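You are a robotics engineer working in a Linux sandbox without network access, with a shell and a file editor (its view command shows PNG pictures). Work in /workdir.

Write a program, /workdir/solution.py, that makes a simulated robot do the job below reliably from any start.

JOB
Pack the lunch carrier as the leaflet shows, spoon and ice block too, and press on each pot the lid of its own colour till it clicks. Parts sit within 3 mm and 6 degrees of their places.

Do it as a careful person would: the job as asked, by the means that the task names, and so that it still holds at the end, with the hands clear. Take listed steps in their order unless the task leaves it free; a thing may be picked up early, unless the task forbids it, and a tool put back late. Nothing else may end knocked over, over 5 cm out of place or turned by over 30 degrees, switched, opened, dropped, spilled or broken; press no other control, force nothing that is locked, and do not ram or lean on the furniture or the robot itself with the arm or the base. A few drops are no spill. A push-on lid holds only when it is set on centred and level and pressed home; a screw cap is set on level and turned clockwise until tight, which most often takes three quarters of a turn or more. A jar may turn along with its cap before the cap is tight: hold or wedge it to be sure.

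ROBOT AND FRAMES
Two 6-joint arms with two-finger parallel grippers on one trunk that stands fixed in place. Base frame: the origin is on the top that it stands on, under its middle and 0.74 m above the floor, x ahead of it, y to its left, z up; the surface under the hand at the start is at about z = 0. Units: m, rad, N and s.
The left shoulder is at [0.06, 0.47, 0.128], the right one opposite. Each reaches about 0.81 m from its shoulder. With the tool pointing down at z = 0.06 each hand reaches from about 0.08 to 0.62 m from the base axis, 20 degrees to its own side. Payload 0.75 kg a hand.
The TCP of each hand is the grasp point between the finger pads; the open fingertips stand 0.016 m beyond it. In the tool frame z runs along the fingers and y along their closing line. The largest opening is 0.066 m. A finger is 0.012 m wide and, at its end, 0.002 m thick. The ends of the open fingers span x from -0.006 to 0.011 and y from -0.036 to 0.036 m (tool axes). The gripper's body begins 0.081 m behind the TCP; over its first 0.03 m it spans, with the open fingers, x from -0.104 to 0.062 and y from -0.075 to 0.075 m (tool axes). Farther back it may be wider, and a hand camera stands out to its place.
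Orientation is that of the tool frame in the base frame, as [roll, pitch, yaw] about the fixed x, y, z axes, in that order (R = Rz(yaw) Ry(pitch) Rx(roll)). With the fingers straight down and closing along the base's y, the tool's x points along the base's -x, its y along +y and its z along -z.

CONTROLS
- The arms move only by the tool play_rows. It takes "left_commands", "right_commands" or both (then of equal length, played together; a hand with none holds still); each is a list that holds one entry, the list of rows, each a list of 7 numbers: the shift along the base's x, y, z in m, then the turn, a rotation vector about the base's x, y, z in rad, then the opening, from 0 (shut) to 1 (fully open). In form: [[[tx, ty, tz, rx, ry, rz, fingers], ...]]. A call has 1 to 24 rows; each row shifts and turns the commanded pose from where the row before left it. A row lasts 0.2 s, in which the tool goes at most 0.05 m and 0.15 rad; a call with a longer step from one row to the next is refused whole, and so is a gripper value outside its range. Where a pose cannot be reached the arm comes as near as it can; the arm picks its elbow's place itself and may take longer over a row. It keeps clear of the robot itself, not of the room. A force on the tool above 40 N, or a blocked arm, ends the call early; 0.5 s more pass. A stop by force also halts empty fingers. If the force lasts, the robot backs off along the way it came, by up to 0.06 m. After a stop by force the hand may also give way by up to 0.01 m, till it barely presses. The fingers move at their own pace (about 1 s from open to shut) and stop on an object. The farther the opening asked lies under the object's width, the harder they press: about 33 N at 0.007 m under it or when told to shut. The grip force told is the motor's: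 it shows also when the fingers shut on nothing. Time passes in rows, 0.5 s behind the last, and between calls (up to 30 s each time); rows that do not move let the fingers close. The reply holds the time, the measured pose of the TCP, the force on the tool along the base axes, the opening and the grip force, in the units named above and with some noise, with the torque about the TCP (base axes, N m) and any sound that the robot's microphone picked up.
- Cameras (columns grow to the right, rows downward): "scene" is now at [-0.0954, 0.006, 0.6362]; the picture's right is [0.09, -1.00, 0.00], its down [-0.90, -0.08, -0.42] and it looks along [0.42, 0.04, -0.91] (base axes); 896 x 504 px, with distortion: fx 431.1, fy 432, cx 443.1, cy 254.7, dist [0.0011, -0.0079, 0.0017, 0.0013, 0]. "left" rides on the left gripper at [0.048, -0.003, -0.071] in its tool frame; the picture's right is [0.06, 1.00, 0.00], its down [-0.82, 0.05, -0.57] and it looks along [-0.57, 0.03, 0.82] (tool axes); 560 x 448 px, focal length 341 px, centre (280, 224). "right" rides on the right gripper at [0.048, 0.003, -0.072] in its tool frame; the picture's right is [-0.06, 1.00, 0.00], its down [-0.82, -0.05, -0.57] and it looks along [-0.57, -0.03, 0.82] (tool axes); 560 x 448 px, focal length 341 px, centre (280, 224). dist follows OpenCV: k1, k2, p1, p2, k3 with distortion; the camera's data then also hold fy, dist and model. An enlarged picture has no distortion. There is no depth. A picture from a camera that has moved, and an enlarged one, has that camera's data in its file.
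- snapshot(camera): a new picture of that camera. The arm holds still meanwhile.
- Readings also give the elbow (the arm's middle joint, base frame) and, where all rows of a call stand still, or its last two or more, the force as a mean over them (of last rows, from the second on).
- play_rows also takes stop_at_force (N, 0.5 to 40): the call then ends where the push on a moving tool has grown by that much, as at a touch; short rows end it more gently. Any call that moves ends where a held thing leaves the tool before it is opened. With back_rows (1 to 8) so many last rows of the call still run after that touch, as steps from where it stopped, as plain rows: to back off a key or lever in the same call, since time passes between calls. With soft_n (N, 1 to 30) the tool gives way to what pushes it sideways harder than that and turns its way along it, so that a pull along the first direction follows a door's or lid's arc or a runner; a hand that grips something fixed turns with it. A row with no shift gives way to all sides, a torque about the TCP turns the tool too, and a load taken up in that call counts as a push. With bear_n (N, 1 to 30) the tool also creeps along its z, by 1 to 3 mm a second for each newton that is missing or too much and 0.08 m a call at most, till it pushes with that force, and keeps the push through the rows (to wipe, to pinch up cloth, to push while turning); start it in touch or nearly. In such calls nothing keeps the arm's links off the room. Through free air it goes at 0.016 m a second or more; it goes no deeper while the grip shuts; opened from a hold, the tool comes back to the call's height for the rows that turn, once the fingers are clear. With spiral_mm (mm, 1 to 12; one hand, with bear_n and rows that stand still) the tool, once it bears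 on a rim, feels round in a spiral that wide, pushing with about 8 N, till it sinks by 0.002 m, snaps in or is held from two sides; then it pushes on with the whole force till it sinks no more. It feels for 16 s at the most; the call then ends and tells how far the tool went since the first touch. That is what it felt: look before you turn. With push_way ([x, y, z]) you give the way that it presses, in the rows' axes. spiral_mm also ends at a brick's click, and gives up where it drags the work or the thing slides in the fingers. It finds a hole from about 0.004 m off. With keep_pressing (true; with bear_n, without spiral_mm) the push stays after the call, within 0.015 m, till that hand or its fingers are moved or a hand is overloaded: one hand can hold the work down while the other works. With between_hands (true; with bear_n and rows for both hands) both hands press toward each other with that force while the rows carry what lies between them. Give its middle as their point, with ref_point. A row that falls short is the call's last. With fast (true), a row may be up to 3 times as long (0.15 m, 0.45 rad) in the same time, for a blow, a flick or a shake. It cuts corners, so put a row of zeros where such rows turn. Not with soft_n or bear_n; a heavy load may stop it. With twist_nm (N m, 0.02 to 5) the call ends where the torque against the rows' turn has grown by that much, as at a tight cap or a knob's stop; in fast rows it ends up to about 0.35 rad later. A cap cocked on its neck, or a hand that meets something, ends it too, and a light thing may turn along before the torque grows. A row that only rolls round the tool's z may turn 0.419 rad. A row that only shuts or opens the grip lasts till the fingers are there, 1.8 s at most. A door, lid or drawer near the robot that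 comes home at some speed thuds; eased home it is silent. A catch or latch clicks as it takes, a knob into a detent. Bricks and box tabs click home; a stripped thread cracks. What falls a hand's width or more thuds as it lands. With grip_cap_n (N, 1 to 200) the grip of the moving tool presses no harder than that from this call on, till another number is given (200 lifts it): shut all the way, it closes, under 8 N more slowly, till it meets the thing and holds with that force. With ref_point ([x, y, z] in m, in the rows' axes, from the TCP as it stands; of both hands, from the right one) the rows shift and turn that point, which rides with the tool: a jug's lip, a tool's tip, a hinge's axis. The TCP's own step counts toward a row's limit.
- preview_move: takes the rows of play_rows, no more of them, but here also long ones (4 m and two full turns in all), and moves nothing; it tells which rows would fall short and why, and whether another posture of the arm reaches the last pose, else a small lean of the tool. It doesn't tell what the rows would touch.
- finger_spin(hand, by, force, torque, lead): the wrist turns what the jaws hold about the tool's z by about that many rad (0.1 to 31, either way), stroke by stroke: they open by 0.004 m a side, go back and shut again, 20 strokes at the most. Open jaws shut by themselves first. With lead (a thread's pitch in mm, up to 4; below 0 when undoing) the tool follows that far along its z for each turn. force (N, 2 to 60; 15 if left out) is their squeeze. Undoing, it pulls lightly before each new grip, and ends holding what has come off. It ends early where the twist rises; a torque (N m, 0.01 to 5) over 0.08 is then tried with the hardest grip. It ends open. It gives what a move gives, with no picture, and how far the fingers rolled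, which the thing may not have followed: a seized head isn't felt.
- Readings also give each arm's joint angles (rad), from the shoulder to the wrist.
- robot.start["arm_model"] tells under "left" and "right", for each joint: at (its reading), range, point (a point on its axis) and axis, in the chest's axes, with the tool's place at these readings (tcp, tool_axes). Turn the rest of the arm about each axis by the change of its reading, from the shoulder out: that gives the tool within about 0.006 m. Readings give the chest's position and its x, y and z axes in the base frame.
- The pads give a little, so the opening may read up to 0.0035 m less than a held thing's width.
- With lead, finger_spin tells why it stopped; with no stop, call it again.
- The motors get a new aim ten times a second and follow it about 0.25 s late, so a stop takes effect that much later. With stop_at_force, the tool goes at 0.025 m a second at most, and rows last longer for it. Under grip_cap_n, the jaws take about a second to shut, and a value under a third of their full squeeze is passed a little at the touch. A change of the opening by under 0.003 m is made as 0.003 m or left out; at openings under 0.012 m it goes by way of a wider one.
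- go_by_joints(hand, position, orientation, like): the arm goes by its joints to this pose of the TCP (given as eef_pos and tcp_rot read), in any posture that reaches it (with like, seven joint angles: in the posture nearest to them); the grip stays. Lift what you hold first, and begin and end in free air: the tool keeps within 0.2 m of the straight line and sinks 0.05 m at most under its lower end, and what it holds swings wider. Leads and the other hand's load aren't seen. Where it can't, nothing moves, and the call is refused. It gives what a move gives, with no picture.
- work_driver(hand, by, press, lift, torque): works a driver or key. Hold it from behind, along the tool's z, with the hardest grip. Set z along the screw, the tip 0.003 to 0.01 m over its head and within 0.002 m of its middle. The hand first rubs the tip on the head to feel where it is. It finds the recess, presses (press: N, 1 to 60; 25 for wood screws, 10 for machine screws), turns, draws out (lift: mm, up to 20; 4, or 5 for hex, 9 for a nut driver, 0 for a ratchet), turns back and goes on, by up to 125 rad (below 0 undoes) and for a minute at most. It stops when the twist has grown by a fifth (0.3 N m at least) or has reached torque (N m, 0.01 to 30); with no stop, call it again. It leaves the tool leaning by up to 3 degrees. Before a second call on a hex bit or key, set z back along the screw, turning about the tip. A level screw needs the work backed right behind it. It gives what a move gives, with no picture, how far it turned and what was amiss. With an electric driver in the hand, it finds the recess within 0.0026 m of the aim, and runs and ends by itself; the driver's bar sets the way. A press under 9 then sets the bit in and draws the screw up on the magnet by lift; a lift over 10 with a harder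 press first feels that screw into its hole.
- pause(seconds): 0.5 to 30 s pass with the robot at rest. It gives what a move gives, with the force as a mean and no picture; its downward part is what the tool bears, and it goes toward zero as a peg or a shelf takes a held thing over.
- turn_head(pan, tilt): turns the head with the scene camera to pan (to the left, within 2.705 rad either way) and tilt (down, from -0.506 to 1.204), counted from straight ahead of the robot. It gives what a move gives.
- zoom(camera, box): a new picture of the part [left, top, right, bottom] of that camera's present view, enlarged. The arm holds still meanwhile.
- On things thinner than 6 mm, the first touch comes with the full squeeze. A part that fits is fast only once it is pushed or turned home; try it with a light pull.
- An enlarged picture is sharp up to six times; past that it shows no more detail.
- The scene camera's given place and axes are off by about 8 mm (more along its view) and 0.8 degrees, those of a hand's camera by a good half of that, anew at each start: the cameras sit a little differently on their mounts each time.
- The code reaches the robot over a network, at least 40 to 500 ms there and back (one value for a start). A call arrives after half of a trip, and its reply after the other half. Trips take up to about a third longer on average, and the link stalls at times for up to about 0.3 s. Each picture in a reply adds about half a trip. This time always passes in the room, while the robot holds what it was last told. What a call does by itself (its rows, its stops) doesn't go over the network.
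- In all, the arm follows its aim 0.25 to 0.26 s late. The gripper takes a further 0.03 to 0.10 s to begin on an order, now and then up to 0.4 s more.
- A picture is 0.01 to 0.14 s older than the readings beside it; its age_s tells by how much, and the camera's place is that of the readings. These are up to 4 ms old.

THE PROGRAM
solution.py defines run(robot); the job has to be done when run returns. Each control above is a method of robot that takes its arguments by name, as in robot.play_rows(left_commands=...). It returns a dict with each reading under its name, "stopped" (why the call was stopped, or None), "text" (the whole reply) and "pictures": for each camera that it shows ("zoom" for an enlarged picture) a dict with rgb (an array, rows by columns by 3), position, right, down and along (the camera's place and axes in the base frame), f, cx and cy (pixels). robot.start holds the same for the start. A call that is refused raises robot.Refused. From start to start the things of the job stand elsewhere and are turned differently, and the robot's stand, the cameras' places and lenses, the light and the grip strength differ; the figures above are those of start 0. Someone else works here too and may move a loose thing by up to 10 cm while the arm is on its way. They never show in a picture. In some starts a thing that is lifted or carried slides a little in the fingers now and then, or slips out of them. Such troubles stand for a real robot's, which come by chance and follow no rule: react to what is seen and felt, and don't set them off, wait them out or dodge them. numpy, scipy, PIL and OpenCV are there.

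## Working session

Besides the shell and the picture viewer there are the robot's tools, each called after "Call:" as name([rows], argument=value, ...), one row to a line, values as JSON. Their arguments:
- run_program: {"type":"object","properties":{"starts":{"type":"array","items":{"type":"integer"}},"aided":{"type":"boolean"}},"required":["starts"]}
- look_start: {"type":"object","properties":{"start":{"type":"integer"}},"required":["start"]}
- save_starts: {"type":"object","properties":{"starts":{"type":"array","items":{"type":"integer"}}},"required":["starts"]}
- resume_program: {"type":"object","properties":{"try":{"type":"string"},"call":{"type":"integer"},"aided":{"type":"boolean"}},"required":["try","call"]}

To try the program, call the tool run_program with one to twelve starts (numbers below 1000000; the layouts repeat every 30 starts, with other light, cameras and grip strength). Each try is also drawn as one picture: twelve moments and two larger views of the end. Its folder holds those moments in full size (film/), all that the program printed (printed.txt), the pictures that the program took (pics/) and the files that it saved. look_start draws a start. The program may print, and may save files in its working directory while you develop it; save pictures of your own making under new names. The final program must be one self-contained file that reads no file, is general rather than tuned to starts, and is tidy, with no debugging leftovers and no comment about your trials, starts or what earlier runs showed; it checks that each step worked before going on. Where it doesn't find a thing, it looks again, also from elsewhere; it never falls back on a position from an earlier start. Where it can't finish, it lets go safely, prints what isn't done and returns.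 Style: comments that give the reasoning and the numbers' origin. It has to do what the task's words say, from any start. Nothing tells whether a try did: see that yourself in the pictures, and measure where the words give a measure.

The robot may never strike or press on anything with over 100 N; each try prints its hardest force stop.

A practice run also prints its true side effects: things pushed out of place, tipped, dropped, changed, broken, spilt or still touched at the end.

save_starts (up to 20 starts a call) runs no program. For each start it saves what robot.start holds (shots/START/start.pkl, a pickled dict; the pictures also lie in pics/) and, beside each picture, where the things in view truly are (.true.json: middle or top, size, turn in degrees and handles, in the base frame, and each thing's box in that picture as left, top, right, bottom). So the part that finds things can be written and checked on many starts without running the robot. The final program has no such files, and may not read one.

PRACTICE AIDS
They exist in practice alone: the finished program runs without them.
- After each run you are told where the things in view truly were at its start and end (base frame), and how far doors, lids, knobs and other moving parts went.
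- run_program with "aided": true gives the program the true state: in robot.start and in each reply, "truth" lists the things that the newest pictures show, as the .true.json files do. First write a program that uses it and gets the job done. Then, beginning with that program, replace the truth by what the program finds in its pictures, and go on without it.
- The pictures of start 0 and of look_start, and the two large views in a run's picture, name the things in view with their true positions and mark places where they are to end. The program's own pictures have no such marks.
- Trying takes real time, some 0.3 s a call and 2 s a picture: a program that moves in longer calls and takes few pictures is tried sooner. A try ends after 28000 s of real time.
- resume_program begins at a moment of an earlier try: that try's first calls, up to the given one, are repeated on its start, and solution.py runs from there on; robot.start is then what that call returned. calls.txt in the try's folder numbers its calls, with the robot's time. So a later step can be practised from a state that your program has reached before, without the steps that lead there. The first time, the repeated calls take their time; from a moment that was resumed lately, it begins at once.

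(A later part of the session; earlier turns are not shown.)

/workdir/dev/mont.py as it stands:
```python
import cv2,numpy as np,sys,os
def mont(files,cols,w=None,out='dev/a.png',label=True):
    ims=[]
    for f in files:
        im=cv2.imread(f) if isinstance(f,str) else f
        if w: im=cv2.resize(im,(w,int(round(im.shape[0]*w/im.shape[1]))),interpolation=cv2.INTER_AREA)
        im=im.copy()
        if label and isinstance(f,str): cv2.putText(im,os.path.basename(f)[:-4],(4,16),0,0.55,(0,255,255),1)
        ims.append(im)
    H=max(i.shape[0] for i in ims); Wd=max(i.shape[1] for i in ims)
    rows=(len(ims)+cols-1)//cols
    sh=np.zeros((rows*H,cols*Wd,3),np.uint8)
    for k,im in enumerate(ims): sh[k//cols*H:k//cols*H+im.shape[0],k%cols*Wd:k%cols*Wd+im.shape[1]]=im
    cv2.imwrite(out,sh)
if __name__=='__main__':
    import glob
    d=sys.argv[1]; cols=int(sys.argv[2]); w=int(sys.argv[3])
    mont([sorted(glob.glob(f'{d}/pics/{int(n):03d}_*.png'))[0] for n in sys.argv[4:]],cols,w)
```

```bash
cd /workdir; ls runs | tail -15; grep -n -i -E "spoon|audit" runs/031_start243/dev.txt | cut -c1-260 | tail -50
```

```text
028_start233
029_start126
030_start22
031_start234
031_start235
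031_start236
031_start237
031_start238
031_start239
031_start240
031_start241
031_start242
031_start243
031_start244
031_start245
193:[146] audit orange pot [-0.7 -0.5 -1.4 -9.5  2.1 -0.8]
195:[146] audit green pot [  1.1  -0.1  -0.  -11.3  -3.3  -4. ]
197:[146] audit purple pot [ 1.  -1.1 -0.2 -4.4  2.7  0.3]
199:[146] audit yellow pot [ -0.9  -0.4  -1.5 -16.5   2.   -0.3]
201:[146] audit red pot [  0.9   0.4   0.5 -12.1   3.2  -0.7]
417:[313] audit orange lid [ 1.  -0.7  0.6  1.8  3.  -1.2]
419:[313] audit green lid [-0.6  0.4  0.7  9.   4.3  2.3]
421:[313] audit purple lid [-0.4  0.6  0.4  2.6  3.2  0.7]
423:[313] audit yellow lid [-1.1  0.3  0.8  0.2  5.3 -3. ]
425:[313] audit red lid [0.9 0.1 0.3 7.  7.6 1.1]
426:[313] MOVE pink spoon right 0.54 0 [ 0.214 -0.12   0.018]
429:[317]   fit pink spoon pic77 0.89 n134 d [ 2.1 -1.5 -0.1] [  0  -1 -40]
432:[320]   fit pink spoon pic78 0.94 n149 d [ 8.5  0.  -0.1] [ 0 -1  1]
435:[323]   fit pink spoon pic79 0.94 n164 d [ 0.1 -0.4  0.1] [ 0  0 -1]
437:[325] picked pink spoon 0.0129 [ 1.   1.2  1.  -4.5 -3.4 -1.9]
440:[330]   fit held pink spoon pic80 0.87 n130 d [-9.9 -0.7 -7.8] [ 0 29 -9]
443:[332]   fit held pink spoon pic81 0.75 n113 d [-0.2 -0.1 -0.1] [ 0 -1  0]
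447:[335]   fit held pink spoon pic82 0.88 n134 d [-0.2 -0.  -0.2] [0 0 1]
456:[341]   fit packed pink spoon pic83 0.70 n94 d [ 0.5  0.  -1.5] [ 3 35 11]
457:[341] packed pink spoon [ 0.5  0.  -1.5  2.5 35.1 11.3]
462:[346] audit orange lid [ 1.1 -0.7  0.6  2.7 -0.3 -2.7]
464:[346] audit green lid [-0.5  0.5  0.6  9.8  6.4  3.2]
466:[346] audit purple lid [-0.4  0.7  0.4  3.4  1.5  0. ]
468:[346] audit yellow lid [-1.1 -0.1  1.4 -6.3 -4.  -7.7]
470:[346] audit red lid [ 0.9 -0.2  0.5  8.6  8.1  2.6]
471:[346]   fit packed pink spoon pic85 0.85 n91 d [ 0.1  2.1 -0.3] [ 37 -28  62]
472:[346] audit pink spoon [  0.1   2.1  -0.3  37.  -27.9  62.3]
524:[390] audit orange lid [ 1.  -0.6  0.4  2.9  0.4 -0.1]
526:[390] audit green lid [-0.5  0.6  0.6  7.8  1.8  3.2]
528:[390] audit purple lid [-0.4  1.   0.3  4.1 -1.3  0.3]
530:[390] audit yellow lid [-0.9  0.4  0.6 -0.6 -0.6 -1.4]
532:[390] audit red lid [ 1.  -0.1  0.5  7.3  1.5  4.5]
533:[390]   fit packed pink spoon pic97 0.85 n92 d [ 0.6  2.2 -0.2] [ 38 -31  65]
534:[390] audit pink spoon [  0.6   2.2  -0.2  38.3 -30.8  65.4]
536:[390] audit blue ice block [-0.9 -1.1  1.4  6.4 -2.8 -6.4]
```

```bash
cd /workdir; wc -l src/*.py; cat runs/031_start243/printed.txt | tail -30; ls runs/031_start243 runs/031_start243/pics | head -100
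```

```text
  153 src/p0_geom.py
  165 src/p1_shapes.py
  243 src/p2_vision.py
   83 src/p3_belief.py
  176 src/p4_find.py
  283 src/p5_plan.py
  134 src/p6_arm.py
  674 src/p7_job.py
 1911 total
The carrier is packed.
real 636 cpu 41 pics 97
runs/031_start243:
calls.txt
dev.txt
film
film.png
log.pkl
pics
printed.txt
solution.py

runs/031_start243/pics:
000_left.json
000_left.png
000_right.json
000_right.png
000_scene.json
000_scene.png
005_scene.json
005_scene.png
006_zoom.json
006_zoom.png
009_left.json
009_left.png
011_left.json
011_left.png
014_left.json
014_left.png
016_left.json
016_left.png
020_left.json
020_left.png
027_left.json
027_left.png
029_left.json
029_left.png
037_left.json
037_left.png
040_left.json
040_left.png
043_left.json
043_left.png
050_left.json
050_left.png
056_left.json
056_left.png
062_right.json
062_right.png
064_right.json
064_right.png
068_right.json
068_right.png
071_right.json
071_right.png
074_right.json
074_right.png
081_right.json
081_right.png
083_right.json
083_right.png
086_right.json
086_right.png
094_right.json
094_right.png
096_right.json
096_right.png
100_right.json
100_right.png
106_right.json
106_right.png
108_right.json
108_right.png
111_right.json
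111_right.png
121_right.json
121_right.png
124_left.json
124_left.png
129_left.json
129_left.png
136_left.json
136_left.png
138_left.json
138_left.png
146_left.json
146_left.png
151_right.json
151_right.png
154_right.json
154_right.png
160_right.json
160_right.png
162_right.json
162_right.png
165_right.json
165_right.png
172_right.json
172_right.png
175_scene.json
175_scene.png
176_zoom.json
```

```bash
cd /workdir; sed -n 426,475p runs/031_start243/dev.txt | cut -c1-240; cat dev/show2.py; ls runs/031_start243/pics/*.png | tail -28 | xargs -n1 basename | tr '\n' ' '
```

```text
[313] MOVE pink spoon right 0.54 0 [ 0.214 -0.12   0.018]
[315]   mv r n42 dq [  2  12 -16  -2  -3  -5] miss [ 5.4 -0.5 -0.1] [-3 -7  8] F [-5.2  0.4 -0.5] 
[316]   mv r n4 dq [ 4 -3  2  4  1  7] miss [-0.3  2.2  0.8] [ 4 -1 -5] F [ 0.9 -0.7  2.1] 
[317]   fit pink spoon pic77 0.89 n134 d [ 2.1 -1.5 -0.1] [  0  -1 -40]
[318]   mv r n7 dq [ -5   7 -13  -3   0  -6] miss [ 3.4 -3.2  0.6] [-4 -5  2] F [-1.3  1.2  1.2] 
[319]   mv r n2 dq [ 1  2 -1 -1 -1 10] miss [ 0.4  0.1 -0.6] [-1  0 -8] F [-4.9  2.1  1. ] 
[320]   fit pink spoon pic78 0.94 n149 d [ 8.5  0.  -0.1] [ 0 -1  1]
[321]   mv r n2 dq [ 3  0 -3  3  6 -1] miss [0.2 1.6 0.7] [3 2 3] F [-5.2  1.2  0.2] 
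[322]   mv r n1 dq [-3  1  1  3  4 -8] miss [-1.3 -0.5 -0.7] [3 5 4] F [-2.5  0.   1. ] 
[323]   fit pink spoon pic79 0.94 n164 d [ 0.1 -0.4  0.1] [ 0  0 -1]
[324]   mv r n5 dq [ 6  1 -2 -6  0 11] miss [ 0.6  1.3 -0.2] [-4  1 -2] F [ 0.6 -0.8  2. ] 
[325] picked pink spoon 0.0129 [ 1.   1.2  1.  -4.5 -3.4 -1.9]
[326]   mv r n11 dq [  0 -13   7  -2   0  -4] miss [-2.  -0.   3.2] [-3 -6  5] F [-0.8 -0.5 -2.6] 
[329]   mv r n70 dq [  3  -4  10  -5 -20  13] miss [ 0.2  1.2 -1.1] [ 11 -11  -8] F [-3.2 -4.5 -1.6] 
[330]   fit held pink spoon pic80 0.87 n130 d [-9.9 -0.7 -7.8] [ 0 29 -9]
[330]   fit carrier pic80 0.66 n35 d [ 2.8 -0.5 -0. ] [ 0 -3 -3]
[331]   mv r n3 dq [ 0 -5  3 -3 -2  1] miss [ 0.2 -0.4  1. ] [ 3 -5  0] F [ 3.8  6.3 -0.2] 
[332]   fit held pink spoon pic81 0.75 n113 d [-0.2 -0.1 -0.1] [ 0 -1  0]
[332]   fit carrier pic81 0.62 n72 d [-1.2  0.4 -0.3] [0 3 0]
[333]   mv r n3 dq [-2  1  2  1 -1  2] miss [ 0.2 -0.5 -0.9] [-2  2 -3] F [-2.4 -5.2 -1.3] 
[334]   mv r n6 dq [-1  6 -4  2  0  1] miss [ 0.2  1.  -1.3] [-1  3 -3] F [ 1.3 -0.1  1.5] 
[335]   fit held pink spoon pic82 0.88 n134 d [-0.2 -0.  -0.2] [0 0 1]
[335]   fit carrier pic82 0.65 n81 d [-0.3  0.4 -0.1] [-1  0  2]
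[336]   mv r n2 dq [ -2  -1   0  -1   4 -10] miss [ 0.4 -0.8  0.6] [-3  1  9] F [0.6 0.  1.8] 
[337]   mv r n1 dq [-1 -2  3 -2 -3  7] miss [ 0.5 -0.6  0.1] [ 1 -3 -7] F [-0.1  0.2  1.6] 
[337] hover [ 0.5 -0.6 -2.9  1.3 -2.5 -6.9]
[338]   mv r n4 dq [ -2   7  -3   3  -3 -11] miss [ 0.7  0.9 -2. ] [0 3 8] F [-1.1  0.3  6.5] 
[338] down [ 0.7  0.9  1.  -0.   3.   7.8] [-1.1  0.3  6.5]
[340]   mv r n7 dq [ 6 -6  1  0  3 15] miss [-2.5  0.5  2.1] [ 2 -1 -9] F [ 0.5 -0.6 -3. ] 
[341]   fit carrier pic83 0.83 n168 d [ 0.2 -0.1 -0.3] [-2  0  1]
[341]   fit packed pink spoon pic83 0.70 n94 d [ 0.5  0.  -1.5] [ 3 35 11]
[341] packed pink spoon [ 0.5  0.  -1.5  2.5 35.1 11.3]
[342]   mv r n2 dq [-4 -3  8 -1 -6 -5] miss [ 0.8 -1.7 -0.9] [ 1 -2  2] F [ 0.4  0.2 -3.1] 
[343]   mv r n22 dq [ -5 -11  15   4  -6  -5] miss [-2.8 -0.3 -1.1] [ 2 -3  0] F [-0.3  0.  -3.4] 
[346]   fit carrier pic85 0.86 n457 d [-0.1 -0.1 -0. ] [-2  0 -2]
[346]   fit packed orange lid pic85 1.00 n94 d [ 1.1 -0.7  0.6] [ 3  0 -3]
[346] audit orange lid [ 1.1 -0.7  0.6  2.7 -0.3 -2.7]
[346]   fit packed green lid pic85 1.00 n73 d [-0.5  0.5  0.6] [10  6  3]
[346] audit green lid [-0.5  0.5  0.6  9.8  6.4  3.2]
[346]   fit packed purple lid pic85 0.97 n70 d [-0.4  0.7  0.4] [3 2 0]
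[346] audit purple lid [-0.4  0.7  0.4  3.4  1.5  0. ]
[346]   fit packed yellow lid pic85 0.99 n96 d [-1.1 -0.1  1.4] [-6 -4 -8]
[346] audit yellow lid [-1.1 -0.1  1.4 -6.3 -4.  -7.7]
[346]   fit packed red lid pic85 1.00 n73 d [ 0.9 -0.2  0.5] [9 8 3]
[346] audit red lid [ 0.9 -0.2  0.5  8.6  8.1  2.6]
[346]   fit packed pink spoon pic85 0.85 n91 d [ 0.1  2.1 -0.3] [ 37 -28  62]
[346] audit pink spoon [  0.1   2.1  -0.3  37.  -27.9  62.3]
[346] MOVE blue ice block left 2.05 0 [0.12 0.   0.  ]
[347]   mv l n21 dq [-2 -1  1  2 -3 -3] miss [ 0.1 -0.2 -0.1] [-1 -3  1] F [ 2.9 -3.1  1.3] 
[348]   fit blue ice block pic86 1.00 n108 d [ 7.5 -3.2 -1.3] [-6 -1 50]
"""show2.py cols width RUN:pic,pic ... (several runs)"""
import sys,subprocess; sys.path.insert(0,'/workdir/dev')
import pickle,cv2,numpy as np
from show import rundir,files
from mont import mont
ims=[]; w=int(sys.argv[2])
for a in sys.argv[3:]:
    run,ks=a.split(':'); d=rundir(run if '_' not in run or 'start' in run else run.replace('_','_start')); L=pickle.load(open(d+'/log.pkl','rb')); fs=files(d)
    for k in map(int,ks.split(',')):
        im=cv2.imread(fs[k-1]); sc=w/im.shape[1]; im=cv2.resize(im,None,fx=sc,fy=sc,interpolation=cv2.INTER_AREA if sc<1 else cv2.INTER_CUBIC); last={}
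        for e in L:
            if e[0]=='fit' and e[3]==k and (e[2] not in last or e[2]=='carrier' or e[5]>last[e[2]][5]): last[e[2]]=e
        for j,e in enumerate(last.values()):
            col=[(255,255,0),(255,0,255),(0,255,0)][j%3]
            for p in e[4][::2]:
                if np.abs(p).max()<5000: cv2.circle(im,tuple(np.round(((p+.5)*sc-.5)*16).astype(int)),12,col,-1,cv2.LINE_AA,4)
            if j<3: cv2.putText(im,f'{e[2]} {e[5]:.2f}',(4,14+14*j),0,.42,col,1)
        cv2.putText(im,f'{run}:{k}',(2,im.shape[0]-6),0,.45,(0,255,255),1); ims.append(im)
mont(ims,int(sys.argv[1]),out='/workdir/dev/a.png')
324_right.png 330_right.png 332_right.png 335_right.png 350_right.png 353_scene.png 354_zoom.png 358_right.png 361_right.png 364_right.png 372_right.png 374_right.png 377_right.png 383_right.png 388_scene.png 389_zoom.png 391_left.png 394_left.png 399_left.png 405_left.png 410_right.png 413_right.png 420_right.png 422_right.png 425_right.png 431_right.png 434_scene.png 435_zoom.png 
```

```bash
cd /workdir; cat src/p7_job.py | sed -n 1,345p
```

```text
# ---------------------------------------------------------------- the job

LID_RISE = 0.0347       # a lid that is home has its underside this far over that of its pot
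MOST_TROUBLES = 9       # with one part, before it is given up
HEAD_TILT = 1.07        # shows the whole top and the leaflet's lower half
ON_THE_TOP = spread([0.004, 0.004, 0.0004], [0.004, 0.004, 0.08])       # doubt about a part that stands there
PERCHED = spread([0.005, 0.005, 0.01], 0.2)       # and about one that has fallen onto something
FREER_FIT = 0.8         # with so much doubt a shape fits more easily, so its merit counts less
IN_THE_FINGERS = spread([0.003, 0.0005, 0.003], [0.01, 0.04, 0.012])   # tool axes: the pads leave x, z and pitch free


class Part:
    """pose: where it lies loose, if known. seated: its pose in the carrier's frame, once packed."""

    def __init__(self, kind, colour, well=None):
        self.kind, self.colour, self.well = kind, colour, well
        self.shape, self.pose, self.seated, self.last_place = SHAPES[kind], None, None, None
        self.handled = self.clicked = self.done = False
        self.troubles = 0

    def __str__(self):
        return f'{self.colour} {self.kind}'


class Job:
    def __init__(self, robot):
        self.robot, self.calibration = robot, Calibration()
        self.arms = {hand: Arm(robot, hand, self.calibration) for hand in SIDE}
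        self.calibrated, self.leaflet, self.carrier_known = set(), None, False
        self.parts, self.shunned = [], []
        self.held = self.grasp = self.in_hand = None      # the part in the fingers; its pose in the tool frame

    # ------------------------------------------------------------ what is where

    def pose_of(self, part):
        return part.pose if part.seated is None else self.calibration.carrier() @ part.seated

    def solids(self, parts):
        return [solid for part in parts if part is not self.held and self.pose_of(part) is not None
                for solid in placed(self.pose_of(part), part.shape.solids)]

    def obstacles(self, but=None):
        solids = self.solids(self.others(but))
        if self.carrier_known:
            solids += placed(self.calibration.carrier(), carrier_shape().solids)
        if self.leaflet is not None:
            solids += placed(self.leaflet, LEAFLET.solids)
        return Obstacles(solids, self.shunned)

    def blockers(self, view, parts):
        """The solids of these parts and of the held one, in the camera's frame."""
        solids = placed(inv(self.calibration.camera(view)), self.solids(parts))
        if self.held and view.camera != 'scene':
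            solids += placed(inv(self.calibration.mount(view.camera)) @ self.in_hand, self.held.shape.solids)
        return solids

    def others(self, part):
        return [other for other in self.parts if other is not part]

    def twins(self, part):
        """A pot's lid, or a lid's pot; none for the other parts."""
        return [other for other in self.others(part) if other.colour == part.colour]

    def seat(self, part):
        """Where a part belongs, in the carrier's frame. A pot has play, so a lid can centre it."""
        if part.kind == 'spoon':
            return SPOON_SEAT
        return flat(*WELLS[part.well], 0, PLATE_TOP + (LID_RISE if part.kind == 'lid' else 0))

    def apart(self, view, part, wholly=True):
        """The view without the other part of the same colour, whose edges would mislead; or without
        only those edges, where the one may lie on the other."""
        back = inv(self.calibration.camera(view))
        if wholly:
            return view.without(placed(back, self.solids(self.twins(part))))
        for twin in self.twins(part):
            if self.solids([twin]):
                M = back @ self.pose_of(twin)
                view = view.without_edges(apply(M, visible_outline(view, [Member(twin.shape, twin.colour)], M, [])[0]))
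        return view

    # ------------------------------------------------------------ seeing

    def scene_view(self):
        return View('scene', self.robot.snapshot(camera='scene')['pictures']['scene'])

    def enlarged(self, view, points):
        pixels = view.pixels(apply(inv(self.calibration.camera(view)), points))
        half = np.maximum(np.ptp(pixels, axis=0) / 2 + 12, view.size / 12)
        half = np.minimum((half / view.size).max(), 0.5) * view.size
        middle = np.clip((pixels.min(axis=0) + pixels.max(axis=0)) / 2, half, view.size - half)
        frame = [int(round(v)) for v in np.r_[middle - half, middle + half]]
        return View('scene', self.robot.zoom(camera='scene', box=frame)['pictures']['zoom'])

    def carrier_members(self):
        """Only its own edges count: what is packed has too much play to tell where it is."""
        return [Member(carrier_shape([part.well for part in self.parts if part.seated is not None]))]

    def carrier_in(self, view):
        return lambda x: inv(self.calibration.camera(view, x)) @ self.calibration.carrier(x)

    def see_carrier(self, view):
        """Learns from a view of the carrier, and tells how many points of its edges were found."""
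        relation = self.carrier_in(view)
        self.calibration.loosen_carrier(0.0003)
        members, blockers = self.carrier_members(), self.blockers(view, self.parts)
        expected, doubt = self.calibration.expect(relation)
        found = best_fit(view, members, expected, doubt, blockers, 8)
        if found.share < 0.8:
            # It is light and may have been nudged. To believe that takes a clearly better fit.
            nudged = best_fit(view, members, expected, doubt + spread([0.005, 0.005, 0], [0, 0, 0.033]), blockers, 16)
            if nudged.count * nudged.share > max(45, 1.3 * found.count * found.share):
                found = nudged
                self.calibration.loosen_carrier(0.005)
        dev('fit', 'carrier', view, members, found, blockers, expected)  #DEV
        if found.share < 0.5 or found.count < 30:
            return 0
        self.calibration.learn(relation, found)
        return found.count

    def find_carrier(self, view):
        yaws = np.arange(0, np.pi, np.pi / 24)
        frames = [flat(0, 0, yaw, PLATE_TOP) for yaw in yaws]
        k, (x, y, _) = rectangle_search(view, self.calibration.camera(view), frames, (0.125, 0.102), [0.016] * 3)
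        before = yaw_of(self.calibration.carrier())

        def merit(yaw):
            """Only the wells tell which way round it is; once they are filled, memory must."""
            if any(part.seated is not None for part in self.parts):
                return np.cos(yaw - before)
            self.calibration.reset_carrier(flat(x, y, yaw), 0.008)
            expected, doubt = self.calibration.expect(self.carrier_in(view))
            return best_fit(view, self.carrier_members(), expected, doubt, tries=4).count
        self.calibration.reset_carrier(flat(x, y, max(yaws[k], yaws[k] + np.pi, key=merit)), 0.008)
        return self.see_carrier(view)

    def find_leaflet(self, view):
        """The leaflet faces the robot within some degrees. Its lowest 0.1 m stands out against the wood."""
        camera = self.calibration.camera(view)
        yaws = np.radians(np.arange(-114, -65, 3))
        k, (x, y, _) = rectangle_search(view, camera, [flat(0, 0, yaw) @ BOARD @ flat(0, 0.05) for yaw in yaws],
                                        (0.21, 0.05), (0.014, 0.014, 0))
        doubt = spread([0.01, 0.01, 0.002], [0.004, 0.004, 0.04])
        found = fit(view, [Member(LEAFLET)], inv(camera) @ flat(x, y, yaws[k]), doubt)
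        dev('fit', 'leaflet', view, [Member(LEAFLET)], found, [], inv(camera) @ flat(x, y, yaws[k]))  #DEV
        T = camera @ found.pose
        return flat(T[0, 3], T[1, 3], yaw_of(T)) if found.share > 0.35 else None

    def read_leaflet(self, view):
        """The colours of the five wells, read off the leaflet's view from above; None if unclear."""
        board = self.leaflet @ BOARD
        view = self.enlarged(view, apply(board, ring(0.06, 0.045, 0, 0, *np.mean([PLAN[2], PLAN[3]], axis=0))))
        # The five squares are sampled together, at whichever shift shows the most colour in all of them.
        square, steps = np.linspace(-0.009, 0.009, 5), np.arange(-0.02, 0.021, 0.002)
        points = grid(steps, steps)[:, None, None] + np.c_[PLAN, np.zeros(5)][:, None] + grid(square, square)
        pixels = view.pixels(apply(inv(self.calibration.camera(view)) @ board, points))
        levels = np.stack([view.sample(pixels, np.minimum(tint(view.rgb, colour), 0.8)).mean(axis=2)
                           for colour in POT_COLOURS], axis=2)
        best = levels[levels.max(axis=2).sum(axis=1).argmax()]
        colours = [POT_COLOURS[k] for k in best.argmax(axis=1)]
        dev('say', 'plan', colours, best.max(axis=1).round(2), np.sort(best, axis=1)[:, -2].round(2))  #DEV
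        return colours if len(set(colours)) == 5 and best.max(axis=1).min() > 0.2 else None

    def spot_upright(self, view, part):
        """The pose in which an upright part best explains a patch of its colour, if well enough."""
        camera = self.calibration.camera(view)
        packed = [self.pose_of(twin) for twin in self.twins(part) if twin.seated is not None]
        least = 0.72 if part.colour in POT_COLOURS else 0.55
        guesses = [guess_pose(view, camera, part.kind, blob) for blob in blobs(view, part.colour)]
        for score, T in sorted(guesses, key=lambda guess: -guess[0]):
            if score > least and all(np.linalg.norm((T - twin)[:2, 3]) > 0.045 for twin in packed):
                return T @ flat(0, 0, np.pi) if part.kind == 'spoon' and bowl_shows(view, inv(camera) @ T) < 0 else T
        return None

    def spot_fallen(self, view, part):
        """A part's pose, however it lies, from enlarged views of its colour's patches and of where it was."""
        camera = self.calibration.camera(view)
        places = [view.on_plane(camera, middle_of(blob), 0.02) for blob in blobs(view, part.colour)]
        places = [place for place in places if on_table(*place[:2])]
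        around = []
        if part.last_place is not None:
            places = sorted(places, key=lambda place: np.linalg.norm(place - part.last_place))[:5] + [part.last_place]
            # An overturned pot is too pale to make a patch until it is enlarged. One such view spans 0.15 x 0.27 m.
            around = part.last_place + grid((0, -0.11, 0.11), (0, -0.2, 0.2))[1:]
        best = 0.0, None
        for place, enough in [(place, 120) for place in places[:6]] + [(place, 45) for place in around]:
            if best[0] < enough and on_table(*place[:2]):
                found = self.search(self.enlarged(view, place + ring(0.07, 0.07, 0)), part)
                best = max(best, found, key=lambda option: option[0])
        return best[1]

    def search(self, view, part):
        """Merit and pose of the best fit of a part to any patch of its colour, on the top or on other things."""
        camera, obstacles, options = self.calibration.camera(view), self.obstacles(part), [(0.0, None)]
        blockers, kind = self.blockers(view, self.others(part)), part.kind
        # Only the ice block is so slim that it could be upset without having been in the fingers.
        upset = part.handled or kind == 'ice block'
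        rests, leans = (RESTS[kind], LEANS[kind]) if upset else (RESTS[kind][:1], [])
        for blob in sorted(blobs(view, part.colour), key=cv2.contourArea)[-4:]:
            pixel = middle_of(blob)
            place = view.on_plane(camera, pixel, 0.03)
            if not on_table(*place[:2]):
                continue
            fits = locate(self.apart(view, part), camera, kind, part.colour, rests, pixel, 0,
                          ON_THE_TOP + spread(0.001, 0.005), blockers)
            options += [(merit, T) for merit, T in fits if obstacles.distance(apply(T, CORNERS[kind])) > -0.003]
            for floor in (PLATE_TOP, RIM_TOP, 0.05) if obstacles.distance(place[None]) < 0.045 else ():
                fits = locate(self.apart(view, part, False), camera, kind, part.colour, rests + leans, pixel, floor,
                              PERCHED, blockers)
                options += [(FREER_FIT * obstacles.bears(kind, T) * merit, T) for merit, T in fits]
        dev('say', 'search', str(part), [(round(m), round(np.degrees(lean_of(T))), *(T[:3, 3] * 1e3).astype(int).tolist()) for m, T in sorted(options[1:], key=lambda o: -o[0])[:5]])  #DEV
        return max(options, key=lambda option: option[0])

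    def survey(self):
        """Finds the carrier, the leaflet and all loose parts, with the arms out of the way. What is
        not found is sought again with the head turned and the arms elsewhere."""
        sought = None
        for pan, tilt, stand in ((0, HEAD_TILT, 0), (0, 0.95, 1), (0.5, 1.1, 1), (-0.5, 1.1, 1), (0, 1.2, 2)):
            for arm in self.arms.values():
                self.park(arm, stand)
            self.robot.turn_head(pan=pan, tilt=tilt)
            view = self.scene_view()
            if sought is None or not self.carrier_known:
                self.carrier_known = bool((self.carrier_known and self.see_carrier(view)) or self.find_carrier(view))
            if not self.parts:
                self.leaflet = self.find_leaflet(view)
                colours = self.leaflet is not None and self.read_leaflet(view)
                if not colours:
                    continue
                # The leaflet's order: back row of pots, front row, their lids likewise, spoon and ice.
                self.parts = [Part(kind, colours[well], well) for kind in ('pot', 'lid') for well in range(5)]
                self.parts += [Part('spoon', 'pink'), Part('ice block', 'blue', ICE_WELL)]
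            if sought is None:
                sought = [part for part in self.parts if part.seated is None and part is not self.held]
            for part in sought:
                if part.pose is not None:
                    part.last_place = np.r_[part.pose[:2, 3], 0.02]
                part.pose = None if part.handled else self.spot_upright(view, part)
            for part in sought:
                if part.pose is None:
                    part.pose = self.spot_fallen(view, part)
            sought = [part for part in sought if part.pose is None]
            dev('say', 'survey', pan, self.carrier_known, [str(part) for part in sought])  #DEV
            if self.carrier_known and not sought:
                break
        if not (self.carrier_known and self.parts):
            raise Trouble('the carrier or the leaflet was not found')

    def see_fingers(self, view):
        """The fingers' outlines tell how the camera truly sits on the gripper."""
        def relation(x):
            return inv(self.calibration.mount(view.camera, x))
        members = [Member(finger_shape(view.width))]
        found = best_fit(view, members, *self.calibration.expect(relation), tries=8)
        dev('fit', 'fingers', view, members, found, [], relation(self.calibration.x))  #DEV
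        if found.share > 0.55:
            self.calibration.learn(relation, found)
        return found.share > 0.55

    def see_loose(self, view, part):
        """Measures a loose part in a hand's view, where it was or wherever and however else it shows."""
        blockers = self.blockers(view, self.others(part))
        shape = TUMBLED[part.kind] if part.handled else part.shape

        def measure(guess):
            frame, level = resting(part.kind, guess)[0], not perched(part.kind, guess)
            members, under = [Member(shape, part.colour, inv(frame))], guess @ frame
            if level:
                under = flat(*under[:2, 3], yaw_of(under))

            def relation(x):
                return inv(self.calibration.camera(view, x)) @ under
            expected, doubt = self.calibration.expect(relation)
            doubt = doubt + (ON_THE_TOP if level else PERCHED)
            found = best_fit(self.apart(view, part, level), members, expected, doubt, blockers, 6, 0.9)
            dev('fit', str(part), view, members, found, blockers, expected)  #DEV
            camera = self.calibration.camera(view)
            T = camera @ found.pose @ inv(frame)
            merit = merit_of(view, camera, part.kind, part.colour, T, found)
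            if level:
                return merit, found, frame, relation
            return FREER_FIT * self.obstacles(part).bears(part.kind, T) * merit, found, frame, None
        merit, found, frame, relation = measure(part.pose)
        stands = upright(part.pose) and merit > found.merit
        if found.share < 0.8 or (part.handled and not stands):
            better, guess = self.search(view, part)
            if better > 1.15 * merit:
                merit, found, frame, relation = measure(guess)
        if not merit:
            raise Trouble(f'the {part} is not where it was')
        if relation:
            self.calibration.learn(relation, found, ON_THE_TOP)
        under = self.calibration.camera(view) @ found.pose
        T = (flat(*under[:2, 3], yaw_of(under), under[2, 3]) if relation else under) @ inv(frame)
        # Of the poses that look alike, the nearest to the old. The spoon's bowl may be out of view.
        alike = [T @ flat(0, 0, yaw) for yaw in np.linspace(0, 2 * np.pi, max(SYMMETRY[part.kind], 2), endpoint=False)]
        part.pose = max(alike, key=lambda T: np.trace(inv(part.pose) @ T))

    def see_held(self, view):
        """Measures how the held part sits in the fingers, as it may have slid; tells whether it is seen."""
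        part, mount = self.held, self.calibration.mount(view.camera)
        to_part = np.eye(6)
        to_part[:3, :3] = to_part[3:, 3:] = self.in_hand[:3, :3].T
        to_part[:3, 3:] = self.in_hand[:3, :3].T @ np.cross(np.eye(3), self.in_hand[:3, 3] - (0.003, 0, 0.01)).T
        members, before = [Member(part.shape, part.colour)], inv(mount) @ self.in_hand
        doubt = to_part @ IN_THE_FINGERS @ to_part.T
        found = fit(view, members, before, doubt * 0.03)
        for widen, enough in ((1, 0.9), (9, 0.7)):
            if found.share < enough:
                slid = best_fit(self.apart(view, part), members, before, doubt * widen, (), 12, 0.92)
                slid = fit(view, members, slid.pose, doubt * 0.03)
                found = slid if slid.count > 1.08 * found.count else found
        dev('fit', 'held ' + str(part), view, members, found, [], before)  #DEV
        if found.share < 0.55 or found.count < 30:
            return False
        self.in_hand = mount @ found.pose
        return True

    def see_packed(self, view, part, seat):
        """A part's pose in the carrier's frame, measured near its seat; None if it is not seen there."""
        carrier = inv(self.calibration.camera(view)) @ self.calibration.carrier()
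        others = [other for other in self.others(part) if part.kind != 'lid' or other not in self.twins(part)]
        blockers = self.blockers(view, others) + placed(carrier, carrier_shape().solids[1:])
        members = [Member(part.shape, part.colour)]
        found = best_fit(self.apart(view, part), members, carrier @ seat, spread(0.002, 0.04), blockers, 4, 0.7)
        dev('fit', 'packed ' + str(part), view, members, found, blockers, carrier @ seat)  #DEV
        return inv(carrier) @ found.pose if found.share > 0.55 and found.count > 30 else None

    # ------------------------------------------------------------ moving

    def lowest(self, tool):
        """Height of the fingertips, or of what they hold, with the tool at this pose."""
        points = [FINGERTIP] if not self.held else apply(self.in_hand, CORNERS[self.held.kind])
        return apply(tool, points)[:, 2].min()

    def rise(self, arm):
        """Straight up, till the fingers and what they hold are over everything on the top."""
        for _ in range(3):
            lacking = CARRY_HEIGHT - self.lowest(arm.tool)
            if lacking > 0.005:
                arm.go_straight(raised(arm.tool, lacking), STEADY)

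    def travel(self, arm, goal):
        """Up, round to over the goal and down to it."""
        self.rise(arm)
```

```bash
cd /workdir; cat src/p7_job.py | sed -n 345,680p
```

```text
        self.rise(arm)
        load = apply(self.in_hand, CORNERS[self.held.kind]) if self.held else None
        lacking = max(0, CARRY_HEIGHT - self.lowest(goal))
        opening = max(arm.width, arm.opening)
        arm.go(sweep(self.calibration, arm.hand, arm.tool, raised(goal, lacking), self.obstacles(), opening, load))
        if lacking > 0.008:
            arm.go_straight(goal, STEADY)

    def park(self, arm, stand=0):
        """Beside the work, where the arm hides least from the head."""
        x, y, z = ((0.33, 0.5, 0.25), (0.16, 0.76, 0.25), (0.3, 0.3, 0.3))[stand]
        side = SIDE[arm.hand]
        goal = tool_pose((x, side * y, z), np.arctan2(side * (y - 0.47), x - 0.06))
        if np.linalg.norm(arm.miss(goal)[:3]) > 0.04:
            self.travel(arm, goal)

    def take_over(self, hand):
        """Clears the way for one arm, and before its first use lets it learn its errors."""
        arm = self.arms[hand]
        for other in self.arms.values():
            if other is not arm:
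                self.park(other)
        if hand not in self.calibrated:
            self.calibrate(arm)
            self.calibrated.add(hand)
        return arm

    def calibrate(self, arm):
        """Views of the carrier from three sides and heights set the joints' errors apart."""
        foot, good, fingers = shoulder(arm.hand)[:2], 0, False
        arm.opening = FULL_OPENING
        for turn, height in ((0, 0.2), (1.2, 0.16), (-1.2, 0.12), (0, 0.15), (0.6, 0.2)):
            middle = self.calibration.carrier()[:2, 3]
            heading = np.arctan2(*(middle - foot)[::-1]) + turn
            out = middle - 0.07 * np.array([np.cos(heading), np.sin(heading)]) - foot
            spot = foot + out * min(1, 0.49 / np.linalg.norm(out))
            self.travel(arm, tool_pose((*spot, height), np.arctan2(*(middle - spot)[::-1])))
            view = arm.look()
            fingers = self.see_fingers(view) or fingers
            good += self.see_carrier(view) > 100
            if fingers and good >= 3:
                return
        raise Trouble(f'the {arm.hand} camera does not make out the carrier')

    # ------------------------------------------------------------ picking and placing

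    def pick(self, arm, part, grasp):
        planned = part.pose
        arm.opening = opening_for(grasp.width)
        self.travel(arm, look_pose(part.pose @ grasp.tool, part.kind, part.pose))
        # It is measured from afar, and again from just over it in case someone has moved it since.
        for look in range(4):
            before = part.pose
            self.see_loose(arm.look(), part)
            change = untwist(inv(planned) @ part.pose)
            if np.linalg.norm(change[:3]) > 0.035 or np.linalg.norm(change[3:]) > 0.35:
                raise Amiss(f'the {part} has moved')
            if look and np.linalg.norm((part.pose - before)[:3, 3]) < 0.003:
                break
            arm.settle(backed_off(part.pose @ grasp.tool, part.kind, part.pose, 0.008), 0.002)
        goal, part.handled = part.pose @ grasp.tool, True
        arm.lower(goal, 10)
        if arm.miss(goal)[2] < -0.005:
            raise Trouble(f'the fingers met something at the {part}')
        for _ in range(3):
            miss = arm.miss(goal)
            if abs(miss[2]) > (0.0018 if GRIP_HEIGHT[part.kind] < 0.01 else 0.004) or np.hypot(*miss[:2]) > 0.0025:
                arm.feel(goal, 12)
        arm.set_opening(0)
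        if not self.gripping(arm, grasp):
            raise Trouble(f'the fingers did not shut on the {part}')
        # The pads centre the part and turn it square to them.
        self.held, self.grasp, self.in_hand = part, grasp, inv(grasp.tool)
        self.in_hand[[0, 2], 3] = (inv(arm.tool) @ part.pose)[[0, 2], 3]
        dev('say', 'picked', str(part), arm.width, (arm.miss(goal) * 1e3).round(1))  #DEV
        self.rise(arm)

    def gripping(self, arm, grasp):
        """The pads give, so the opening reads up to 3.5 mm less than the width between them."""
        return -0.0045 < arm.width - grasp.width < 0.003

    def check_grip(self, arm):
        if not self.gripping(arm, self.grasp):
            raise Trouble(f'the {self.held} slipped out of the fingers')

    def measure_held(self, arm):
        self.check_grip(arm)
        view = arm.look()
        if not self.see_held(view):
            raise Trouble(f'the {self.held} is not seen in the fingers')
        return view

    def release(self, arm):
        """Opens and draws the fingers back along themselves, to where the camera has the part in view."""
        part, self.held = self.held, None
        part.pose = arm.tool @ self.in_hand
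        arm.set_opening(opening_for(self.grasp.width))
        tool = arm.tool
        clear = backed_off(tool, part.kind, part.pose, 0.01)
        arm.go(straight(tool, clear, 0.01) + [look_pose(tool, part.kind, part.pose)], STEADY)

    def set_down(self, arm, spot):
        part = self.held
        self.travel(arm, raised(spot, CARRY_HEIGHT) @ inv(self.in_hand))
        self.check_grip(arm)
        self.see_held(arm.look())
        arm.go_straight(raised(spot, 0.025) @ inv(self.in_hand), STEADY)
        arm.lower(raised(spot, -0.003) @ inv(self.in_hand), 7)
        self.release(arm)
        part.pose = spot
        self.see_loose(arm.look(), part)

    def vantage(self, arm, view):
        """The pose nearby from which the camera best sees the carrier past what the fingers hold."""
        mount, obstacles, carrier = self.calibration.mount(arm.hand), self.obstacles(), self.calibration.carrier()
        around, held = self.solids(self.parts), placed(inv(mount) @ self.in_hand, self.held.shape.solids)

        def merit(offset):
            tool = pose(p=rz(heading_of(arm.tool)) @ offset) @ arm.tool
            back, q = inv(tool @ mount), self.calibration.joints_for(arm.hand, tool)
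            normals = visible_outline(view, self.carrier_members(), back @ carrier, placed(back, around) + held)[1]
            # Edges must run both ways to fix a place.
            return (np.log(1 + min(np.linalg.eigvalsh(normals.T @ normals)[0], 80)) - 8 * np.linalg.norm(offset) -
                    0.3 * (strain(q) + crowding(arm.hand, q, tool, arm.width, obstacles)))
        offset = max(product((-0.1, -0.06, -0.03, 0, 0.04), (-0.06, -0.03, 0, 0.03, 0.06), (0, 0.03)), key=merit)
        return pose(p=rz(heading_of(arm.tool)) @ offset) @ arm.tool

    def insert(self, arm, seat):
        """Lowers the held part onto its seat (carrier's frame), and presses it home if it is a lid."""
        part, snaps = self.held, arm.snaps
        entry = {'spoon': 0.027, 'lid': PLATE_TOP + 0.044}.get(part.kind, RIM_TOP) - seat[2, 3]

        def goal(height):
            return self.calibration.carrier() @ raised(seat, height) @ inv(self.in_hand)

        def is_in():
            """A lid rests 2 mm high till it is pressed. Anything much higher sits on a rim."""
            dev('say', 'down', (arm.miss(goal(0)) * 1e3).round(1), arm.force)  #DEV
            return arm.miss(goal(0))[2] > -0.004 or (part.kind == 'lid' and arm.snaps > snaps)

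        for attempt in range(4):
            self.travel(arm, goal(CARRY_HEIGHT + 0.003 - seat[2, 3]))
            view = self.measure_held(arm)
            if self.see_carrier(view) < 120:
                self.travel(arm, self.vantage(arm, view))
                if not self.see_carrier(self.measure_held(arm)):
                    raise Trouble('the carrier is not where it was')
                self.travel(arm, goal(CARRY_HEIGHT + 0.003 - seat[2, 3]))
            arm.go_straight(goal(entry + 0.02), STEADY)
            self.see_carrier(self.measure_held(arm))
            arm.settle(goal(entry + 0.005), 0.001)
            dev('say', 'hover', (arm.miss(goal(entry + 0.005)) * 1e3).round(1))  #DEV
            arm.lower(goal(-0.003), 8)
            # Feeling round for the hole can drag the light carrier: it is for a part that is still
            # up on the rim after a fresh aim.
            if attempt and part.kind != 'spoon' and not is_in() and -arm.miss(goal(0))[2] > 0.55 * entry:
                arm.seek()
            if is_in():
                break
        else:
            raise Trouble(f'the {part} does not go in')
        if part.kind == 'lid':
            part.clicked = part.clicked or arm.snaps > snaps or self.press(arm)
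        self.release(arm)
        self.check_packed(arm, part)

    def check_packed(self, arm, part):
        view, seat = arm.look(), self.seat(part)
        self.see_carrier(view)
        seen = self.see_packed(view, part, seat)
        dev('say', 'packed', str(part), None if seen is None else (untwist(inv(seat) @ seen) * 1e3).round(1))  #DEV
        if seen is None or not sits_well(part.kind, seat, seen):
            part.done, part.seated = False, None
            part.pose = self.calibration.carrier() @ (seat if seen is None else seen)
            raise (Trouble if seen is None else Amiss)(f'the {part} does not sit in its place')
        part.done, part.seated, part.pose = part.kind != 'lid' or part.clicked, seat, None

    def press(self, arm):
        """Pushes down, some 4 N more each time, till the lid snaps; tells whether it did. The arm
        yields like a spring, the softer the farther it reaches out."""
        reach = np.linalg.norm(arm.tool[:2, 3] - shoulder(arm.hand)[:2])
        step, snaps, top, pushed = np.array([0, 0, -0.0105 * reach ** 2, 0, 0, 0]), arm.snaps, arm.tool[2, 3], 0
        while arm.snaps == snaps and pushed < 16 and arm.force[2] < 35 and top - arm.tool[2, 3] < 0.008:
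            pushed = 0 if arm.play([step / 2, step / 2, 0 * step]) else pushed + 1
            dev('say', 'press', round((top - arm.tool[2, 3]) * 1e3, 1), arm.force, arm.width, arm.snaps - snaps)  #DEV
            if not pushed:
                break
        if pushed:
            arm.play([-step * pushed / 3] * 3)
        return arm.snaps > snaps

    def review(self, part):
        """Checks a packed part from close by. A lid that has not clicked is pressed with the shut fingertips."""
        T = self.pose_of(part)
        options = grasp_options(self.calibration, part.kind, T, self.obstacles(part))
        if not options:
            raise Trouble(f'no arm reaches the {part}')
        grasp = min(options.values(), key=lambda option: option[0])[1]
        arm, outlook = self.take_over(grasp.hand), look_pose(T @ grasp.tool, part.kind, T)
        arm.opening = FULL_OPENING
        self.travel(arm, outlook)
        self.check_packed(arm, part)
        if part.done:
            return
        T, snaps = self.pose_of(part), arm.snaps
        touch = raised(T @ grasp.tool, heights('lid', T).max() - apply(T @ grasp.tool, FINGERTIP)[2])
        arm.set_opening(0)
        arm.settle(raised(touch, 0.008), 0.003)
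        arm.lower(raised(touch, -0.003), 8)
        part.clicked = arm.snaps > snaps or self.press(arm)
        arm.go_straight(outlook, STEADY)
        arm.set_opening(FULL_OPENING)
        self.check_packed(arm, part)
        if not part.done:
            part.seated, part.pose = None, self.pose_of(part)       # to be taken off and set on anew
            raise Amiss(f'the {part} did not click')

    def audit(self):
        """Looks over what is packed with the head's camera. What seems amiss is due for a review."""
        covered = [self.twins(part)[0] for part in self.parts if part.kind == 'lid' and part.seated is not None]
        packed = [part for part in self.parts if part.done and part not in covered]
        if not packed:
            return
        for arm in self.arms.values():
            self.park(arm)
        self.robot.turn_head(pan=0, tilt=HEAD_TILT)
        view = self.enlarged(self.scene_view(), apply(self.calibration.carrier(), ring(0.14, 0.12, 0.03)))
        if not self.see_carrier(view):
            raise Trouble('the carrier is not where it was')
        for part in packed:
            seen = self.see_packed(view, part, part.seated)
            dev('say', 'audit', str(part), None if seen is None else (untwist(inv(part.seated) @ seen) * 1e3).round(1))  #DEV
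            part.done = seen is not None and sits_well(part.kind, part.seated, seen)

    def pack(self, part):
        """One pick and place: to the part's seat, or to a spot from where it can get there. A loose
        neighbour that leaves the fingers no room is taken out of the way first."""
        carrier, points = self.calibration.carrier(), apply(part.pose, CORNERS[part.kind])
        move = plan_move(self.calibration, part.kind, part.pose, carrier @ self.seat(part), self.obstacles(part))
        for other in [other for other in self.others(part) if other.pose is not None and move.cost > CRAMPED]:
            if np.linalg.norm(apply(other.pose, CORNERS[other.kind])[:, None] - points, axis=2).min() < 0.02:
                aside = lift_out(self.calibration, other.kind, other.pose, self.obstacles(other))
                part, move = (other, aside) if aside.cost < move.cost else (part, move)
        if move.cost > HOPELESS:
            raise Trouble(f'no arm has room to move the {part}')
        dev('say', 'MOVE', str(part), move.grasp.hand, round(move.cost, 2), round(np.degrees(np.arcsin(move.grasp.tool[2, 0]))), move.target[:3, 3].round(3))  #DEV
        arm, place = self.take_over(move.grasp.hand), part.pose
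        try:
            self.pick(arm, part, move.grasp)
            place = move.target
            if heights(part.kind, move.target).min() > 0.005:
                self.insert(arm, inv(carrier) @ move.target)
            else:
                self.set_down(arm, move.target)
        except Trouble:
            self.shunned.append(place @ move.grasp.tool)
            raise

    def recover(self):
        """Gets the hands clear, finds everything anew and puts down what is still held."""
        if self.held and not self.gripping(self.arms[self.grasp.hand], self.grasp):
            self.held.pose, self.held = flat(*self.arms[self.grasp.hand].tool[:2, 3]), None
        for arm in self.arms.values():
            if arm.opening == 0 and not self.held:
                arm.set_opening(opening_for(arm.width))
        try:
            self.survey()
        finally:
            if self.held:
                arm, kind = self.arms[self.grasp.hand], self.held.kind
                attitude = inv(resting(kind, arm.tool @ self.in_hand)[0])
                grasp = self.grasp._replace(tool=inv(self.in_hand))
                self.set_down(arm, put_aside(self.calibration, kind, grasp, attitude, self.obstacles()).target)

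    def next_part(self):
        for part in self.parts:
            if not part.done and part.troubles < MOST_TROUBLES and (part.kind != 'lid' or self.twins(part)[0].done):
                return part
        return None

    def do(self):
        """Takes the parts in turn. What is packed is looked over before each new kind of part, and at the end."""
        astray, audited, troubles = True, 'pot', 0
        for _ in range(100):
            part = None
            try:
                if astray:
                    self.recover()
                astray, part = False, self.next_part()
                due = part and part.kind
                dev('mark', str(part))  #DEV
                if part and part.seated is not None:
                    self.review(part)
                elif due != audited:
                    self.audit()
                    audited = due
                elif part is None:
                    break
                elif part.pose is None:
                    raise Trouble(f'the {part} was not found')
                else:
                    self.pack(part)
                    part.troubles //= 2     # it has got on, so it is worth more tries
            except (Trouble, self.robot.Refused) as trouble:
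                print(trouble)
                dev('say', 'TROUBLE', trouble)  #DEV
                astray, troubles = not isinstance(trouble, Amiss), troubles + 1
                if part:
                    part.troubles += 1
                dev('mark', 'trouble')  #DEV
                if troubles > 4 * MOST_TROUBLES and not self.held:
                    break
        try:
            for arm in self.arms.values():
                self.park(arm)
        except (Trouble, self.robot.Refused) as trouble:
            print(trouble)
        missing = [str(part) for part in self.parts if not part.done] if self.parts else ['everything']
        print('Not done: ' + ', '.join(missing) if missing else 'The carrier is packed.')


def sits_well(kind, seat, T):
    """The task allows 3 mm and 6 degrees. The spoon can lie anywhere along its cradles; a part that
    is down in a well cannot be that far off, so there the limit only leaves room for the measurement."""
    error, limit = untwist(inv(seat) @ T), 0.0025 if kind == 'spoon' else 0.004
    return np.hypot(*error[:2]) < limit and abs(error[2]) < 0.0045 and np.linalg.norm(error[3:]) < 0.1


def run(robot):
    Job(robot).do()
```

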